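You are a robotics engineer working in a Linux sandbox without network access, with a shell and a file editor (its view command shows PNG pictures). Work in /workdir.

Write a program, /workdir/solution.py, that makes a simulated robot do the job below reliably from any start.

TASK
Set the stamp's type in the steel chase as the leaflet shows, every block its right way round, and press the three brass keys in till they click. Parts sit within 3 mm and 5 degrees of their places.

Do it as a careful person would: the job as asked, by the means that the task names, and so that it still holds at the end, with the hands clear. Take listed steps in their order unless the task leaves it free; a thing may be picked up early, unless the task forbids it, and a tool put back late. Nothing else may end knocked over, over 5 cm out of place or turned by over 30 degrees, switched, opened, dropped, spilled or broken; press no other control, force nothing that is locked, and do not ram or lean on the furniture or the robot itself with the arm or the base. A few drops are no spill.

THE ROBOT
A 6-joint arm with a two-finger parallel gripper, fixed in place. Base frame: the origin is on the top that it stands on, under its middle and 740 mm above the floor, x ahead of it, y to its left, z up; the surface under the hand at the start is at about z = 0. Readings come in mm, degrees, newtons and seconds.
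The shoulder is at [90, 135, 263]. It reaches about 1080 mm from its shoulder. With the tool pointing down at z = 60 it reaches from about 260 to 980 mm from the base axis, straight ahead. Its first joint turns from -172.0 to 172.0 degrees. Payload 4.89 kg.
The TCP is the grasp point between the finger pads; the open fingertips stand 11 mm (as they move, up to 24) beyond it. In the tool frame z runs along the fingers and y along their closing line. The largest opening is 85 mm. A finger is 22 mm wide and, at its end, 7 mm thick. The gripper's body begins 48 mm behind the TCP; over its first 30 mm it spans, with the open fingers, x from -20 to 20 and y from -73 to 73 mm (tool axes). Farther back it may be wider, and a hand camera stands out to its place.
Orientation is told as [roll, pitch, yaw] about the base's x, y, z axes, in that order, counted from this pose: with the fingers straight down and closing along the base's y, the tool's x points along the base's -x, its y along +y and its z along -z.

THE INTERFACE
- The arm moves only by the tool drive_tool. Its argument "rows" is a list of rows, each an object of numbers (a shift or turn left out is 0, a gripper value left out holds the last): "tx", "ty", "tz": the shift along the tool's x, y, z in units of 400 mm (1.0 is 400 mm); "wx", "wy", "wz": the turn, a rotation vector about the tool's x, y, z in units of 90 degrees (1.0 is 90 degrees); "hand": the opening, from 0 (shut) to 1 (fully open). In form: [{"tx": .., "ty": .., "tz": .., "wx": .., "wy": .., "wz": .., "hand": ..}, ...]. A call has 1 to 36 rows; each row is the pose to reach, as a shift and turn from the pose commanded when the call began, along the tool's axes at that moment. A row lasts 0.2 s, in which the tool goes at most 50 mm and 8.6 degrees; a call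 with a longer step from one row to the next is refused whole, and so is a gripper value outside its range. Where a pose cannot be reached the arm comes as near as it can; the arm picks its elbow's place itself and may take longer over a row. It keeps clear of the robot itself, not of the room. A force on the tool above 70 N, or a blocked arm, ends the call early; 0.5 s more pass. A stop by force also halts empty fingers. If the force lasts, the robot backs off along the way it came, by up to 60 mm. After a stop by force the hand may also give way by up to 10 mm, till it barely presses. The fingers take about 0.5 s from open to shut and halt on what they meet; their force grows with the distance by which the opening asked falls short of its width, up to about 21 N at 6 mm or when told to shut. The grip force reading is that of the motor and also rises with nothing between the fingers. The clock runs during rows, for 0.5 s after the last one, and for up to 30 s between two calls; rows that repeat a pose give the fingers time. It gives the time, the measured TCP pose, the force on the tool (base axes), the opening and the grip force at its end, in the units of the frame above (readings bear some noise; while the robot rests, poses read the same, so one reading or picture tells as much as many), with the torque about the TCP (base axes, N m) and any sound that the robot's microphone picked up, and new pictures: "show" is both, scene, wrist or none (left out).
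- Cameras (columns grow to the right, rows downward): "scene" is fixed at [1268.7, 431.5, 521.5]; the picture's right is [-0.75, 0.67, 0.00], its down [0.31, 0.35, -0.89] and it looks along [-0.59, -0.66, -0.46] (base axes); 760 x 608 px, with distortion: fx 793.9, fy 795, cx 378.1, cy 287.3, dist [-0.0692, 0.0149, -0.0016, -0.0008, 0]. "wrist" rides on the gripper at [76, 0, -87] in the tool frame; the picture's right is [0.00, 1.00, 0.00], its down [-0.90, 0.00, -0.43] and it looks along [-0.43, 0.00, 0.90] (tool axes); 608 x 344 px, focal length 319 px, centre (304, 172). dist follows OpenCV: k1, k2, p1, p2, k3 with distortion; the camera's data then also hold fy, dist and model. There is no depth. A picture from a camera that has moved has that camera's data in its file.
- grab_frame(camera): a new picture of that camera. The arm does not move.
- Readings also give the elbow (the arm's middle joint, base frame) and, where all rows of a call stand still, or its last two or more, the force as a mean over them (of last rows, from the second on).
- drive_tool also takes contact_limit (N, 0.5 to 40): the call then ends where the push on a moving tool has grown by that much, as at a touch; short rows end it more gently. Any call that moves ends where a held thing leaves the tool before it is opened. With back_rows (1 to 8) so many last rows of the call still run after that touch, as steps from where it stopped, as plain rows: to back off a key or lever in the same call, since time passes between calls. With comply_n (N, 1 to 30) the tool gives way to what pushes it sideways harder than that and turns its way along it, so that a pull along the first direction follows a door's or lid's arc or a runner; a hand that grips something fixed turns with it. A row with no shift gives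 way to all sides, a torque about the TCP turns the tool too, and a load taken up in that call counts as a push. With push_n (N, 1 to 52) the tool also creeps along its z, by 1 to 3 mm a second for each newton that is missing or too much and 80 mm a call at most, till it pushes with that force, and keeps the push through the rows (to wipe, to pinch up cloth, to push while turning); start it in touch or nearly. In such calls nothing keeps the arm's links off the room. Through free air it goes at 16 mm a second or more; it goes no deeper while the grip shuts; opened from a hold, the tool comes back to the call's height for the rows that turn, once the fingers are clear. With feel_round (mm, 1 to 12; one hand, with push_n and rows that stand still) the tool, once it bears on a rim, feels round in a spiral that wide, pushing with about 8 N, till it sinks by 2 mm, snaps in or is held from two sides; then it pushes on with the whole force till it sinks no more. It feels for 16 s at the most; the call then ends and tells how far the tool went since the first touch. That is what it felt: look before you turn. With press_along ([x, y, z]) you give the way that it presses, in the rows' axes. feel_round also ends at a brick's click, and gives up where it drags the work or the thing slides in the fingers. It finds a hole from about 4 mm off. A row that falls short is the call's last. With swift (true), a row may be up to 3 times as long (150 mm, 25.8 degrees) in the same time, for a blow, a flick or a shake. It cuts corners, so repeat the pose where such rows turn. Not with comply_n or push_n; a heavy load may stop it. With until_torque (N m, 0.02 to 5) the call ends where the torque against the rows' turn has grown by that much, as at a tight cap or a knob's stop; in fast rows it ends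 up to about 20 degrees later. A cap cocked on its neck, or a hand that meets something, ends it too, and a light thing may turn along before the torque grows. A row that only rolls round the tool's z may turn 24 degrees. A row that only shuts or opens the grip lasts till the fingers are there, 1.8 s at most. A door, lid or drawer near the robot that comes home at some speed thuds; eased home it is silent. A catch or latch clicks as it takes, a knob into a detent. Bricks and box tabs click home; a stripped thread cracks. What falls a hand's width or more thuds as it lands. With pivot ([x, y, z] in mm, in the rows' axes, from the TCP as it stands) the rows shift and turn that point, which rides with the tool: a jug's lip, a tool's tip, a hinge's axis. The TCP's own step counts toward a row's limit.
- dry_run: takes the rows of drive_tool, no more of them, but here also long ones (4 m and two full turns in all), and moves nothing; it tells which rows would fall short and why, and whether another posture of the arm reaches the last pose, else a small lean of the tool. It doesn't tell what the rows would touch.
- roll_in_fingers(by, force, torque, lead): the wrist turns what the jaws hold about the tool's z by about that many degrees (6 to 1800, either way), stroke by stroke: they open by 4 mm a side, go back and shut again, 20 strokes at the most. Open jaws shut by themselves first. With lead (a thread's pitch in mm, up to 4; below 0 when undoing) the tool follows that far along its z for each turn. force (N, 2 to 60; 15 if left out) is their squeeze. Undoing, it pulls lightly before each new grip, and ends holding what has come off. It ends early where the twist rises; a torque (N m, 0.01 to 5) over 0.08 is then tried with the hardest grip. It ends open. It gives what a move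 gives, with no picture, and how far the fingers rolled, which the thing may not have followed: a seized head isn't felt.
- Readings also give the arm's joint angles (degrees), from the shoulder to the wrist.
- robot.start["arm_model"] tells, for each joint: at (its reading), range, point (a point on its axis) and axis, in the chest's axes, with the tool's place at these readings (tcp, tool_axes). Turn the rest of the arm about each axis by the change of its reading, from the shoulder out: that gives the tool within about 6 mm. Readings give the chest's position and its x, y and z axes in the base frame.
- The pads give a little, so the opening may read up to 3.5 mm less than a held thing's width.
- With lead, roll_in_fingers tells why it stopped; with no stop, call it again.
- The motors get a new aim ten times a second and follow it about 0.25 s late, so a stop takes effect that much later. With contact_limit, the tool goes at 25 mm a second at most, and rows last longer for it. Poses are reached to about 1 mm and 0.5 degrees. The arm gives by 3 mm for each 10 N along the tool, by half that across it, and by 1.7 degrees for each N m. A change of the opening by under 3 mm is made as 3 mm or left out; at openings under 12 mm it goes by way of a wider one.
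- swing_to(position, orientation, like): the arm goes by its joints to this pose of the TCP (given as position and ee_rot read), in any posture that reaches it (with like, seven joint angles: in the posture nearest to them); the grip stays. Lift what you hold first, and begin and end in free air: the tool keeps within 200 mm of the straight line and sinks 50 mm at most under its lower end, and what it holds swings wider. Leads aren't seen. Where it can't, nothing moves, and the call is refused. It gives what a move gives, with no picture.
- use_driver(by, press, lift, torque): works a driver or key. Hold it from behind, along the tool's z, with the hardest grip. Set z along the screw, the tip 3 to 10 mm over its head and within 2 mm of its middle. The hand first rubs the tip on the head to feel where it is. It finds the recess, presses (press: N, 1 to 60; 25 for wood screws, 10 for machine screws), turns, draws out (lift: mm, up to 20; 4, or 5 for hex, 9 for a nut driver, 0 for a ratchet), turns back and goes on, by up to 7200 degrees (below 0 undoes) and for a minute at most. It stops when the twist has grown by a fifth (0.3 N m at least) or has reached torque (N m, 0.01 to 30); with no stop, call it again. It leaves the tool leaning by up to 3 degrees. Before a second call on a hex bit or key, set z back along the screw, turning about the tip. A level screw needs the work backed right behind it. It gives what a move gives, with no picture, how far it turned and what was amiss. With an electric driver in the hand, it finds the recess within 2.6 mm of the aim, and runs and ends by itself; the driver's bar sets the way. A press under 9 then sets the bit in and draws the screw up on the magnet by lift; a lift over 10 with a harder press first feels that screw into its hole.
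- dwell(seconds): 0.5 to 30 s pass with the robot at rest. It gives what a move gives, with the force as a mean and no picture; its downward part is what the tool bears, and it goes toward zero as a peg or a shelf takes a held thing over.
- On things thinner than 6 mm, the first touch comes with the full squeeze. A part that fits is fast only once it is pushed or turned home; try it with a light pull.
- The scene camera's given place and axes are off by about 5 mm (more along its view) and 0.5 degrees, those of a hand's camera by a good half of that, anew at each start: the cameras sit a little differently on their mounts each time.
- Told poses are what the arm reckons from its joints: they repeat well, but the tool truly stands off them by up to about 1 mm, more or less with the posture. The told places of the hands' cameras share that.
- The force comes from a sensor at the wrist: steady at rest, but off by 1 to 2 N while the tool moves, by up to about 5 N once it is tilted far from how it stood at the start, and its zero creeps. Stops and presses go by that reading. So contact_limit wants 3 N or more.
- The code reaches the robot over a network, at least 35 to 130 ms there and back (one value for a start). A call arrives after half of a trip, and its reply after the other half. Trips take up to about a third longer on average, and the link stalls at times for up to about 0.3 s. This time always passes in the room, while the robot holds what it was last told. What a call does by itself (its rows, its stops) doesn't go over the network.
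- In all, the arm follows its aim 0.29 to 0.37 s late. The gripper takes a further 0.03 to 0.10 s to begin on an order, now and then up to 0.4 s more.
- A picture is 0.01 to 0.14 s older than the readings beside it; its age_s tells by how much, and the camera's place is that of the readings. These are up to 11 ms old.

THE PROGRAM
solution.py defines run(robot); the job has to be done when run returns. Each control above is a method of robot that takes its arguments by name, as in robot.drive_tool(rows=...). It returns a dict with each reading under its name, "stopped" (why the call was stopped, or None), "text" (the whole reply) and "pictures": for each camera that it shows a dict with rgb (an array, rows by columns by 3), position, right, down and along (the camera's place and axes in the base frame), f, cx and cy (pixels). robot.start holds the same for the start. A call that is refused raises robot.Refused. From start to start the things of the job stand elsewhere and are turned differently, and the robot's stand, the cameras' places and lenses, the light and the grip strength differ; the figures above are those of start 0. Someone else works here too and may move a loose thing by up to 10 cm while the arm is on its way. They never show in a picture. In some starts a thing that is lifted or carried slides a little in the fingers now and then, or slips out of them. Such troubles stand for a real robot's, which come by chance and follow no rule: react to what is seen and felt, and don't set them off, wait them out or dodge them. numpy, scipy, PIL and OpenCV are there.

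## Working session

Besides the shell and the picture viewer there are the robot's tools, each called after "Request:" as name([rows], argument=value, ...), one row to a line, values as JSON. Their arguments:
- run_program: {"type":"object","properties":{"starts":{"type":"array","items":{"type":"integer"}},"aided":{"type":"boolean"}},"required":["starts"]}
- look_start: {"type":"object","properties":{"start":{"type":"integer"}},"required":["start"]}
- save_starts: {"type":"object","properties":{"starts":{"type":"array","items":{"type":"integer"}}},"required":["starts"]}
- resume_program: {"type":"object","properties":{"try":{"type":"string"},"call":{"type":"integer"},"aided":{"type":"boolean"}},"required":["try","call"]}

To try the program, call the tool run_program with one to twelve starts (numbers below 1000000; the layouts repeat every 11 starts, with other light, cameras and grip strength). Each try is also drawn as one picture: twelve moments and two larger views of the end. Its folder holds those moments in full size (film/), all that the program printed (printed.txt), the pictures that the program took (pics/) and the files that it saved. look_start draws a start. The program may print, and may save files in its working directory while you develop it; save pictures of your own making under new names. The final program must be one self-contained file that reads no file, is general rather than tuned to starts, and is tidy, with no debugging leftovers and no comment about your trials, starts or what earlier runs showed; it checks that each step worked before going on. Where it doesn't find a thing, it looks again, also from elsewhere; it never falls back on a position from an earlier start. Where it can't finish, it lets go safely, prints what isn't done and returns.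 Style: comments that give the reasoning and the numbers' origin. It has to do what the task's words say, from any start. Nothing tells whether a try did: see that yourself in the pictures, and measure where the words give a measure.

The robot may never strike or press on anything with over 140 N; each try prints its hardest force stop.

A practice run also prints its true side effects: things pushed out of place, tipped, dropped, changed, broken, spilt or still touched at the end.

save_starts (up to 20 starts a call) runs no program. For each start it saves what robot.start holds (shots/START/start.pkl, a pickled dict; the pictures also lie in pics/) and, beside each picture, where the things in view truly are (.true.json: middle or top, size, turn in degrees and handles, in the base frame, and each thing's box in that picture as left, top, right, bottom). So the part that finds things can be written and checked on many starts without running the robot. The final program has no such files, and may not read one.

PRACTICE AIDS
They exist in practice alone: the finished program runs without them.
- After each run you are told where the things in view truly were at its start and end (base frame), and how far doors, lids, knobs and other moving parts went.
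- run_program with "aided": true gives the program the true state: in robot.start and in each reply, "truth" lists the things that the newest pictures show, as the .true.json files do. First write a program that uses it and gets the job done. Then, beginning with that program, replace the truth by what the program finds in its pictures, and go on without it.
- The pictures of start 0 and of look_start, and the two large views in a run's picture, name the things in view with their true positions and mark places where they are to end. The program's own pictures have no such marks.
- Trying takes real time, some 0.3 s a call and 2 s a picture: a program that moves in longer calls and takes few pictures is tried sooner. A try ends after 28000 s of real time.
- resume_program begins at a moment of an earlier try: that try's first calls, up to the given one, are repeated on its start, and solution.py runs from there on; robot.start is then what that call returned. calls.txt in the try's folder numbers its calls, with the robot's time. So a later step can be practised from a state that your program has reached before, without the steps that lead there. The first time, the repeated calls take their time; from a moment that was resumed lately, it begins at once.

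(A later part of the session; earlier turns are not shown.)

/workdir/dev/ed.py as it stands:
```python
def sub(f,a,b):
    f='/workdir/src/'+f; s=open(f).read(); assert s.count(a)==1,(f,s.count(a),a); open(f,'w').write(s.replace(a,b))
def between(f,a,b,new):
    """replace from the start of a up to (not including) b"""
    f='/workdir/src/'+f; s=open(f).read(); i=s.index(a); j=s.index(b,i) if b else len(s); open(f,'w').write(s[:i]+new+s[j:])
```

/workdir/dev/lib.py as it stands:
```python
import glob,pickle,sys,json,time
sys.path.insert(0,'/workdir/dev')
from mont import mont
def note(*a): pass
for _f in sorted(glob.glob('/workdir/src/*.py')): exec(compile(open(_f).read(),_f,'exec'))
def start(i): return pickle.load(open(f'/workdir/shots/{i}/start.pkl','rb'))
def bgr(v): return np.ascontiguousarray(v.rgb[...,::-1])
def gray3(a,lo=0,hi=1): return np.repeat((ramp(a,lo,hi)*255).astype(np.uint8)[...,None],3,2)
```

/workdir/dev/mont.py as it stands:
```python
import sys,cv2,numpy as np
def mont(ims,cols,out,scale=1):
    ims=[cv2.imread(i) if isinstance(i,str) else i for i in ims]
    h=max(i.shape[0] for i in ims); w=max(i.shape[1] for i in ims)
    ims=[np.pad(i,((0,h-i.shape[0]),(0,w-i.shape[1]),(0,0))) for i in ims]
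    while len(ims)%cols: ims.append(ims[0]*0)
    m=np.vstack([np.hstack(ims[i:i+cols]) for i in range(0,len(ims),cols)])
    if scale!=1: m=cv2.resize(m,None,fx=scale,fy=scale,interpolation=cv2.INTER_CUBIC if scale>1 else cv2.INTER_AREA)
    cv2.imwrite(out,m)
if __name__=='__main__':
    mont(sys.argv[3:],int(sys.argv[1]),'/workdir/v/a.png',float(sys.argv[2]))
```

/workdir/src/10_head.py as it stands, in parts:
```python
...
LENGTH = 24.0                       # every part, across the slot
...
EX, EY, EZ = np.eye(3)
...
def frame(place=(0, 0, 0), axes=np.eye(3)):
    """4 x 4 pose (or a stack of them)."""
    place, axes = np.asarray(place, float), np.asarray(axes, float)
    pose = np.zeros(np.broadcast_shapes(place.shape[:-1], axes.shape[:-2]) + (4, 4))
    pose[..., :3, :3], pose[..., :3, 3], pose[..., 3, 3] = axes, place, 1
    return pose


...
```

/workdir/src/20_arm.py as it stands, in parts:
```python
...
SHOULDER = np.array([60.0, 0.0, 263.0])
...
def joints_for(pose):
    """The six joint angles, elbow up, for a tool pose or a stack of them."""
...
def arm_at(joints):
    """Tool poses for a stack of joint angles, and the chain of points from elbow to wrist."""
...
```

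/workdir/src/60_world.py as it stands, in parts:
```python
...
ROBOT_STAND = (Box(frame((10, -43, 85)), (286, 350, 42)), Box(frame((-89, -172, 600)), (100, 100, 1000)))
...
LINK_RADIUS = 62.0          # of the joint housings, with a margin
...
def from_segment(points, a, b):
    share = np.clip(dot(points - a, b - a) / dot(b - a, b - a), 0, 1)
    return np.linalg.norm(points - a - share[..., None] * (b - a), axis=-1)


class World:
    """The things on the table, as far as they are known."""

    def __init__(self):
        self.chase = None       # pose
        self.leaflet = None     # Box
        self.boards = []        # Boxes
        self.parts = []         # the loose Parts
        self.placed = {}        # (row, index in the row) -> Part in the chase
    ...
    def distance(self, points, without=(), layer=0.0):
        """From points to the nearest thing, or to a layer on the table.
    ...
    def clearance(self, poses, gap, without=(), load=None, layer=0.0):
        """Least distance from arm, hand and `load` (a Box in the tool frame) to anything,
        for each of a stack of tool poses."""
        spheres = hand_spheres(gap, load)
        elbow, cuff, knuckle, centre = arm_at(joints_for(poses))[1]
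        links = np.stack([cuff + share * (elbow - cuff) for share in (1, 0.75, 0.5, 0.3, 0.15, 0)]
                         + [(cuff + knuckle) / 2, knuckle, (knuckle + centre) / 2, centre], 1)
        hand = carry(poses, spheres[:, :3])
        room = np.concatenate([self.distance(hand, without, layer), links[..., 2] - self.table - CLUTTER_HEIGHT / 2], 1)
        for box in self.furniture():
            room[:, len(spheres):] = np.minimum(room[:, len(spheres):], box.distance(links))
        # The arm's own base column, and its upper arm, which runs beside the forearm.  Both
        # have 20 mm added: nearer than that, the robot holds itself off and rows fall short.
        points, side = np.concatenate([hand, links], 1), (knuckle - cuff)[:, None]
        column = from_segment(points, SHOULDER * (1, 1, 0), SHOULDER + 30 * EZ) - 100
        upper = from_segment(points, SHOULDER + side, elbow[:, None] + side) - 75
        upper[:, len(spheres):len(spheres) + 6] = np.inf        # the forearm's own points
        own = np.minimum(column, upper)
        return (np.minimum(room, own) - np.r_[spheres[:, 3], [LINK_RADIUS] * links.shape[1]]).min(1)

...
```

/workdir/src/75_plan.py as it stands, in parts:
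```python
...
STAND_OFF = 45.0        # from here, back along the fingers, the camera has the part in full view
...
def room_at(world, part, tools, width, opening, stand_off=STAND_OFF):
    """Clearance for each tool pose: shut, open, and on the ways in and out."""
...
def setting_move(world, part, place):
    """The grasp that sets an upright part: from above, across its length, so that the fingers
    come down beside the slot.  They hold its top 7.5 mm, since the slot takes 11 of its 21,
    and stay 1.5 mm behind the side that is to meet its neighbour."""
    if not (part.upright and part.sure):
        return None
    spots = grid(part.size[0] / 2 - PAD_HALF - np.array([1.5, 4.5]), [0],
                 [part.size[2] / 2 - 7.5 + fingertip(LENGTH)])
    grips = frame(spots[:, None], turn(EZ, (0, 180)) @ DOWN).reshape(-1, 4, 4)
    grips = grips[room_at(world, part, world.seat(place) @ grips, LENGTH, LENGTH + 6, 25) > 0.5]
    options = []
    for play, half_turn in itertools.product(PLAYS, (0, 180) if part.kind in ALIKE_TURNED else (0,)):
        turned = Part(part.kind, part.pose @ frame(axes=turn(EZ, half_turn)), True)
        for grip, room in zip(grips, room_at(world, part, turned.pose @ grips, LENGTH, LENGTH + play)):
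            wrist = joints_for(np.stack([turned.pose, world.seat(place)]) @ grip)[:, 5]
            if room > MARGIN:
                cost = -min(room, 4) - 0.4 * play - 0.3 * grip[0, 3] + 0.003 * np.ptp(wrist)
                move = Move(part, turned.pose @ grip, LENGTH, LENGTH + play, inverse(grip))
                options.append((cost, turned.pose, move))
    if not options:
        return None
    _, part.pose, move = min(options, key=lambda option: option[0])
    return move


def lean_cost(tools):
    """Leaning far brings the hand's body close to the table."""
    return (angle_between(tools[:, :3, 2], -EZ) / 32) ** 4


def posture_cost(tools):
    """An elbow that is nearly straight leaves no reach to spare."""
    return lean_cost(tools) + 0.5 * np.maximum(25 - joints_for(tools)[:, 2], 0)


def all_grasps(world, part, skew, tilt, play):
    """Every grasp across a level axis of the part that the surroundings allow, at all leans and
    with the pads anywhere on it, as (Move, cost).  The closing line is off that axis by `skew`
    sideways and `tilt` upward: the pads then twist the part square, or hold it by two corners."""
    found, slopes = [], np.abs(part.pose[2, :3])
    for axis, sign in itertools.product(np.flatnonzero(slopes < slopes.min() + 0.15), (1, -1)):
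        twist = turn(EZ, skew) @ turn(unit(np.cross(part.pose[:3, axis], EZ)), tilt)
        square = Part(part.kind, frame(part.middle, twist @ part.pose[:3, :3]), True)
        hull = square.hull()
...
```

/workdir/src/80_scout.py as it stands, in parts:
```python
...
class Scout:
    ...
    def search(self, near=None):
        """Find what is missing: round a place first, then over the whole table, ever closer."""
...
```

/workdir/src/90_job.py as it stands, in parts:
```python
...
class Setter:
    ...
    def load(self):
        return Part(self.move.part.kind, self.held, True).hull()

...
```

Request:
run_program(starts=[17], aided=true)

```text
start 17: the program ran to its end; ended at 23 s after 279 calls; force stops 0; side effects: none; picture: runs/017_start17/film.png
truly, at the start (base frame, mm): letter h block middle [618.0, -203.0, 21.0], turned -176.0 degrees; letter a block middle [748.0, 1.0, 12.0], turned -8.0 degrees; letter n block middle [686.0, -335.0, 10.0], turned -122.0 degrees; letter d block middle [618.0, -139.0, 21.0], turned 175.0 degrees; letter m block middle [746.0, -203.0, 21.0], turned -88.0 degrees; letter a block middle [559.0, -296.0, 11.0], turned 104.0 degrees; letter d block middle [709.0, -138.0, 21.0], turned 43.0 degrees; letter e block middle [779.0, -373.0, 12.0], turned 1.0 degrees; star block middle [257.0, -206.0, 21.0], turned 172.0 degrees; moon block middle [292.0, -302.0, 21.0], turned 70.0 degrees; heart block middle [191.0, -268.0, 21.0], turned -4.0 degrees; tree block middle [255.0, -270.0, 21.0], turned -177.0 degrees; brass key middle [375.0, -169.0, 8.0], turned -50.0 degrees; brass key middle [260.0, -50.0, 8.0], turned 138.0 degrees; brass key middle [224.0, -163.0, 17.0], turned 90.0 degrees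; letter board middle [682.0, -203.0, 5.0], turned -180.0 degrees
truly, at the end (base frame, mm): letter h block middle [618.0, -203.0, 21.0], turned -176.0 degrees; letter a block middle [748.0, 1.0, 12.0], turned -8.0 degrees; letter n block middle [686.0, -335.0, 10.0], turned -122.0 degrees; letter d block middle [618.0, -139.0, 21.0], turned 175.0 degrees; letter m block middle [746.0, -203.0, 21.0], turned -88.0 degrees; letter a block middle [559.0, -296.0, 11.0], turned 104.0 degrees; letter d block middle [709.0, -138.0, 21.0], turned 43.0 degrees; letter e block middle [779.0, -373.0, 12.0], turned 1.0 degrees; star block middle [257.0, -206.0, 21.0], turned 172.0 degrees; moon block middle [292.0, -302.0, 21.0], turned 70.0 degrees; heart block middle [191.0, -268.0, 21.0], turned -4.0 degrees; tree block middle [255.0, -270.0, 21.0], turned -177.0 degrees; brass key middle [375.0, -169.0, 8.0], turned -50.0 degrees; brass key middle [260.0, -50.0, 8.0], turned 138.0 degrees; brass key middle [224.0, -163.0, 17.0], turned 90.0 degrees; steel chase middle [472.0, -173.0, 10.0], turned 180.0 degrees
0 3
1 2282
2 0
3 4
4 0
5 1738
6 273
```

```bash
cd /workdir && python3 - <<'E'
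import pickle,numpy as np,re,collections
np.set_printoptions(suppress=True,precision=0,linewidth=200)
D=pickle.load(open('runs/017_start17/dry.pkl','rb'))
print(collections.Counter(re.sub(r'[-\d.]+','#',d[3])[:260] for d in D).most_common(8))
for k in (0,1,3,5,6):
    L=sorted([(d[1][k],'every row' in d[3]) for d in D if d[1].argmin()==k])
    print(k,' '.join('%d%s'%(a,'+' if b else 'x') for a,b in L))
E
```

```text
[('every row is in reach', 162), ("would fall short: row # (row #: the arm would meet the robot's body; short by # mm and # degrees; no clear posture reaches the last pose from here; it does with the tool turned by [#, #, #] degrees about the base axes)", 65), ("would fall short: row # (row #: the arm would meet the robot's body; short by # mm and # degrees; another posture of the arm reaches the last pose)", 11), ("would fall short: row # (row #: the arm would meet the robot's body; short by # mm and # degrees; no clear posture reaches the last pose from here)", 10), ('would fall short: row #, # (row #: joint # at its end (# is at the shoulder); short by # mm and # degrees; another posture of the arm reaches the last pose)', 7), ('would fall short: row # (row #: joint # at its end (# is at the shoulder); short by # mm and # degrees; another posture of the arm reaches the last pose)', 6), ("would fall short: row #, # (row #: the arm would meet the robot's body; short by # mm and # degrees; no clear posture reaches the last pose from here; it does with the tool turned by [#, #, #] degrees about the base axes)", 3), ('would fall short: row #, #, # (row #: joint # at its end (# is at the shoulder); short by # mm and # degrees; another posture of the arm reaches the last pose)', 2)]
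0 -2+ -1x 13+
1 -9x -9x -8x -8x -8x -7x -7x -6+ -5x -4x -1+ -1x 0+ 0x 0x 0+ 1+ 1x 1x 2x 2x 3+ 3+ 3+ 3+ 3+ 4+ 4+ 4+ 5+ 5x 5+ 7+ 7x 7+ 7+ 8+ 8+ 8+ 9+ 9+ 9+ 10+ 10+ 11+ 11+ 11+ 12+ 12+ 12+ 12+ 13+ 13+ 13+ 14+ 14x 14+ 15+ 15+ 15+ 15+ 16+ 16+ 16+ 16+ 17+ 17+ 17+ 17+ 18x 18x 18+ 19x 19+ 20+ 20+ 21+ 21+ 22+ 22+ 22+ 22+ 22+ 22+ 22x 23+ 23+ 24+ 24+ 24+
3 -6x 0x 13x 16+
5 -29x -27x -27x -27x -24x -21x -21x -20x -20x -19x -17x -17x -16x -14x -13x -13x -13x -11x -11x -10+ -9x -9+ -9x -9x -9x -8x -8x -8x -6+ -5+ -5x -4x -4x -3+ -3+ -3+ -2x -2+ -2+ -2x -2+ -1+ 0+ 0+ 0+ 1+ 4+ 4+ 4x 4+ 5+ 5+ 7+ 7+ 7+ 8+ 8x 8+ 8+ 10+ 10+ 11x 11+ 11+ 11+ 12+ 13+ 13x 14+ 14+ 15+ 15x 16+ 16+ 17+ 17+ 17+ 18x 19+ 19+ 19+ 19x 19x 20+ 21+ 21+ 22+ 22+ 23x 23+
6 -32x -32x -28x -27x -26x -23x -22x -16x -16x -16x -14x -14x -14x -13x -13x -11x -11x -11x -10x -10x -9x -9x -9x -8x -8x -8x -7x -7x -7x -5x -4x -3+ -3x -2+ -2+ -1x -1+ 0x 0x 1x 2+ 2x 3+ 3x 4+ 4+ 4x 4+ 5x 6x 6x 6+ 6+ 6+ 6+ 6x 7+ 7+ 7+ 7x 8+ 8+ 8+ 9+ 9x 9+ 10+ 10+ 10+ 11x 11+ 12+ 12+ 12x 14+ 15+ 15+ 16+ 16+ 16+ 16+ 18+ 18x 18+ 18+ 18+ 19+ 19+ 23+ 24+
```

```bash
cd /workdir && cat > /tmp/e.py <<'E'
exec(open('/workdir/dev/lib.py').read())
np.set_printoptions(suppress=True,precision=0,linewidth=200)
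D=pickle.load(open('runs/017_start17/dry.pkl','rb'))
D=[d for d in D if 'every row' in d[3] or ("robot's body" in d[3] and re.search(r'short: row %d \('%d[2],d[3]))]
for k in (1,5,6):
    L=sorted([(d[1][k],'every row' in d[3]) for d in D if d[1].argmin()==k])
    print(k,' '.join('%d%s'%(a,'+' if b else 'x') for a,b in L if a>-12))
for d in D:
    k=d[1].argmin()
    if 'every' not in d[3] and d[1][k]>1.5:
        e,c,kn,ce=[a[0] for a in arm_at(joints_for(d[0][None]))[1]]
        print(k,d[1],'cuff',c,'kn',kn,'centre',ce,'tcp',d[0][:3,3],re.search(r'short by \S+',d[3]).group(0))
E
python3 /tmp/e.py; python3 -c "
import pickle;s=pickle.load(open('shots/17/start.pkl','rb'));print(s['arm_model'])" | cut -c1-1200
```

```text
1 -9x -9x -8x -7x -7x -6+ -5x -4x -1+ -1x 0+ 0x 0x 0+ 1+ 1x 1x 2x 3+ 3+ 3+ 3+ 3+ 4+ 4+ 4+ 5+ 5+ 7+ 7x 7+ 7+ 8+ 8+ 8+ 9+ 9+ 9+ 10+ 10+ 11+ 11+ 11+ 12+ 12+ 12+ 12+ 13+ 13+ 13+ 14+ 14x 14+ 15+ 15+ 15+ 15+ 16+ 16+ 16+ 16+ 17+ 17+ 17+ 17+ 18x 18x 18+ 19+ 20+ 20+ 21+ 21+ 22+ 22+ 22+ 22+ 22+ 22+ 23+ 23+ 24+ 24+ 24+
5 -11x -10+ -9x -9+ -9x -9x -9x -8x -8x -6+ -5+ -5x -4x -3+ -3+ -3+ -2x -2+ -2+ -2+ -1+ 0+ 0+ 0+ 1+ 4+ 4+ 4+ 5+ 5+ 7+ 7+ 7+ 8+ 8x 8+ 8+ 10+ 10+ 11x 11+ 11+ 11+ 12+ 13+ 14+ 14+ 15+ 15x 16+ 16+ 17+ 17+ 17+ 19+ 19+ 19+ 19x 20+ 21+ 21+ 22+ 22+ 23+
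6 -11x -11x -10x -10x -9x -9x -9x -8x -8x -8x -7x -7x -7x -5x -3+ -2+ -2+ -1+ 0x 0x 1x 2+ 2x 3+ 4+ 4+ 4+ 6x 6x 6+ 6+ 6+ 6+ 6x 7+ 7+ 7+ 8+ 8+ 8+ 9+ 9x 9+ 10+ 10+ 10+ 11+ 12+ 12+ 14+ 15+ 15+ 16+ 16+ 16+ 16+ 18+ 18+ 18+ 18+ 19+ 19+ 23+ 24+
1 [ 75.   7.  22.  63.  26.  64. 142.] cuff [ 106. -137.  337.] kn [233. -95. 337.] centre [ 259. -173.  280.] tcp [266. -27.  87.] short by 16.0
1 [ 40.   2.  17.  83.  21.  16. 168.] cuff [ 142. -113.  336.] kn [250. -35. 336.] centre [ 304. -109.  296.] tcp [191. -78.  85.] short by 36.0
1 [ 83.  14.  28. 142.  29.  41.  52.] cuff [188. -94. 215.] kn [267.  14. 215.] centre [345. -43. 188.] tcp [ 204. -160.   30.] short by 34.0
1 [142.  18.  32. 111.  35. 137. 164.] cuff [ 135. -139.  332.] kn [253. -76. 332.] centre [ 295. -156.  290.] tcp [372. -18. 107.] short by 8.0
1 [153.  18.  32.  97.  38.  39.  29.] cuff [ 134. -145.  197.] kn [253. -84. 197.] centre [ 292. -161.  247.] tcp [ 186. -315.   94.] short by 45.0
3 [ 48.  24.  38.  14.  46.  37. 198.] cuff [ 163. -113.  366.] kn [262. -23. 366.] centre [319. -85. 312.] tcp [223.   3. 108.] short by 6.0
5 [ 72.  42.  58. 135.  54.  20. 134.] cuff [ 188. -140.  299.] kn [287. -50. 299.] centre [ 347. -116.  253.] tcp [ 200. -117.   61.] short by 30.0
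5 [137.  58.  72. 105.  65.   9.  73.] cuff [ -32. -184.  265.] kn [  87. -244.  265.] centre [  52. -313.  202.] tcp [ 231. -262.   46.] short by 23.0
5 [ 76.  41.  56. 153.  51.  11. 120.] cuff [ 155. -163.  288.] kn [271. -96. 288.] centre [ 316. -175.  246.] tcp [ 176. -152.   50.] short by 33.0
5 [164.  25.  38. 146.  32.  16.  69.] cuff [ -32. -142.  258.] kn [  80. -215.  258.] centre [  31. -291.  214.] tcp [ 211. -316.   54.] short by 50.0
6 [176.  20.  34. 116.  47. 121.  10.] cuff [ 121. -153.  178.] kn [ 245. -103.  178.] centre [ 280. -191.  211.] tcp [ 443. -195.   32.] short by 2.0
6 [154.  16.  29.  99.  47. 100.   7.] cuff [ 179. -106.  170.] kn [268.  -6. 170.] centre [335. -65. 216.] tcp [ 305. -233.   44.] short by 33.0
6 [143.  16.  30.  94.  60. 129.   6.] cuff [220. -12. 120.] kn [230. 122. 120.] centre [315. 115. 173.] tcp [388. -68.  33.] short by 7.0
6 [157.  24.  36. 111.  52.  33.   3.] cuff [ 150. -141.  171.] kn [263. -69. 171.] centre [ 313. -146.  210.] tcp [ 198. -296.   58.] short by 3.0
6 [170.  11.  25. 123.  41. 151.   6.] cuff [ 159. -120.  174.] kn [262. -34. 174.] centre [ 326. -111.  184.] tcp [479.  -5.  30.] short by 4.0
{'at': [-14.15, 8.79, 0.0, 96.6, 105.38, 89.99, -14.12], 'range': [[-170.0, 170.0], [-95.0, 112.0], [0.0, 0.0], [2.0, 164.0], [-66.0, 273.0], [-170.0, 170.0], [-175.0, 175.0]], 'point': [[60.0, 0.0, 0.0], [93.7, 133.8, 0.0], [93.7, 133.8, 0.0], [124.7, -9.1, 420.0], [491.2, -101.5, 316.0], [522.2, 21.6, 316.0], [619.2, -2.8, 215.9]], 'axis': [[0.0, 0.0, 1.0], [0.2445, 0.9696, 0.0], [0.0, 0.0, 0.0], [0.2445, 0.9696, 0.0], [-0.2445, -0.9696, 0.0], [-0.9696, 0.2445, 0.0003], [-0.0003, 0.0002, -1.0]], 'slides': [False, False, False, False, False, False, False], 'tcp': [619.1, -2.8, 73.9], 'tool_axes': [[-1.0, 0.0006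, 0.0003], [0.0006, 1.0, 0.0002], [-0.0003, 0.0002, -1.0]]}
```

```bash
cd /workdir && python3 - <<'E'
exec(open('dev/ed.py').read())
between('60_world.py',"        # The arm's own base column","        return (np.minimum(room, own)",'''        # The arm's own base column, and its upper arm, which runs beside the forearm.
        points, side = np.concatenate([hand, links], 1), (knuckle - cuff)[:, None]
        upper = from_segment(points, SHOULDER + side, elbow[:, None] + side) - LINK_RADIUS
        upper[:, len(spheres):len(spheres) + 6] = np.inf        # the forearm's own points
        own = np.minimum(from_column(points), upper)
''')
sub('60_world.py','''class World:''','''def from_column(points):
    """Distance from the arm's base column; its 84 mm take in what the robot keeps off by itself."""
    return from_segment(points, SHOULDER * (1, 1, 0), SHOULDER + 30 * EZ) - 84


class World:''')
between('75_plan.py','def posture_cost','def all_grasps','''def posture_cost(tools):
    """At the grasp and on the way in, a nearly straight elbow leaves no reach to spare;
    and with the forearm's end near the base, rows fall short as the robot keeps off itself."""
    cost = lean_cost(tools)
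    for poses in (tools, tools @ frame((0, 0, -STAND_OFF))):
        joints = joints_for(poses)
        cuff = arm_at(joints)[1][1]
        spare = np.minimum(from_column(cuff), ROBOT_STAND[0].distance(cuff)) - LINK_RADIUS
        cost = cost + 0.5 * np.maximum(25 - joints[:, 2], 0) + 0.6 * np.maximum(25 - spare, 0)
    return cost


''')
sub('75_plan.py','''        for grip, room in zip(grips, room_at(world, part, turned.pose @ grips, LENGTH, LENGTH + play)):
''','''        tools = turned.pose @ grips
        for grip, room, strain in zip(grips, room_at(world, part, tools, LENGTH, LENGTH + play), posture_cost(tools)):
''')
sub('75_plan.py','cost = -min(room, 4) - 0.4 * play','cost = strain - min(room, 4) - 0.4 * play')
E
python3 dev/plantest.py 007_start17 007_start29 | cut -c1-150
```

```text
007_start17
   N [ 687. -334.   10.]  [24/34 lean -10>-9 up0 [-138. -192.]] [24/34 lean 45>-44 up1 [-138. -192.]] SET34 8.5s
   A [ 560. -296.   11.]  [24/34 lean -40>49 up1 [-138. -192.]] SET34 8.6s
   star [ 257. -206.   20.]  NONE 38.2s
   heart [ 191. -268.   19.]  [21/31 lean 9>9 up1 [-138. -192.]] SET34 1.8s
   tree [ 255. -269.   20.]  [20/30 lean 10>10 up1 [-138. -192.]] SET34 2.3s
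   key [ 374. -169.    8.]  [24/34 lean 5>5 up0 [-138. -192.]] [24/34 lean -39>49 up1 [-138. -192.]] SET34 6.2s
   key [260. -49.   8.]  NONE 14.4s
   key [ 224. -162.   17.]  NONE 19.8s
007_start29
   N [ 657. -380.   10.]  [24/34 lean -5>-4 up0 [-192. -192.]] [24/34 lean 45>-44 up1 [-192. -192.]] SET34 9.2s
   moon [ 345. -322.   12.]  [18/28 lean 45>-45 up1 [-192. -192.]] SET34 9.4s
   heart [ 198. -379.   12.]  [21/31 lean -20>70 up1 [-192. -192.]] SET34 5.9s
   key [ 308. -167.   12.]  [24/34 lean 5>53 up1 [-192. -192.]] SET34 2.2s
   key [ 293. -224.   17.]  [24/34 lean 0>0 up0 [-192. -192.]] [24/34 lean -39>49 up1 [-192. -192.]] SET34 11.9s
   key [ 134. -250.   17.]  [22/32 lean -10>-10 up0 [-192. -192.]] [24/34 lean 39>-49 up1 [-192. -192.]] SET34 6.3s
```

```bash
cd /workdir && wc -l src/*.py && ls dev runs
```

```text
  146 src/10_head.py
  147 src/20_arm.py
  228 src/30_view.py
   98 src/40_chase.py
  151 src/50_parts.py
  209 src/55_faces.py
  182 src/60_world.py
  112 src/70_survey.py
  174 src/75_plan.py
  166 src/80_scout.py
  334 src/90_job.py
 1947 total
dev:
base.py
build.sh
collect.py
data.py
dbg.py
ed.py
lib.py
mont.py
parts.py
phys.py
phys2.py
plantest.py
runlib.py
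tools.py
worlds.pkl

runs:
002_start7
003_start1
005_start5
006_start12
006_start7
007_start0
007_start17
007_start2
007_start21
007_start29
007_start3
007_start4
007_start9
008_start3
009_start3
010_start3
011_start3
012_start0
012_start3
013_start0
013_start3
014_start0
014_start3
015_start0
016_start0
017_start17
```

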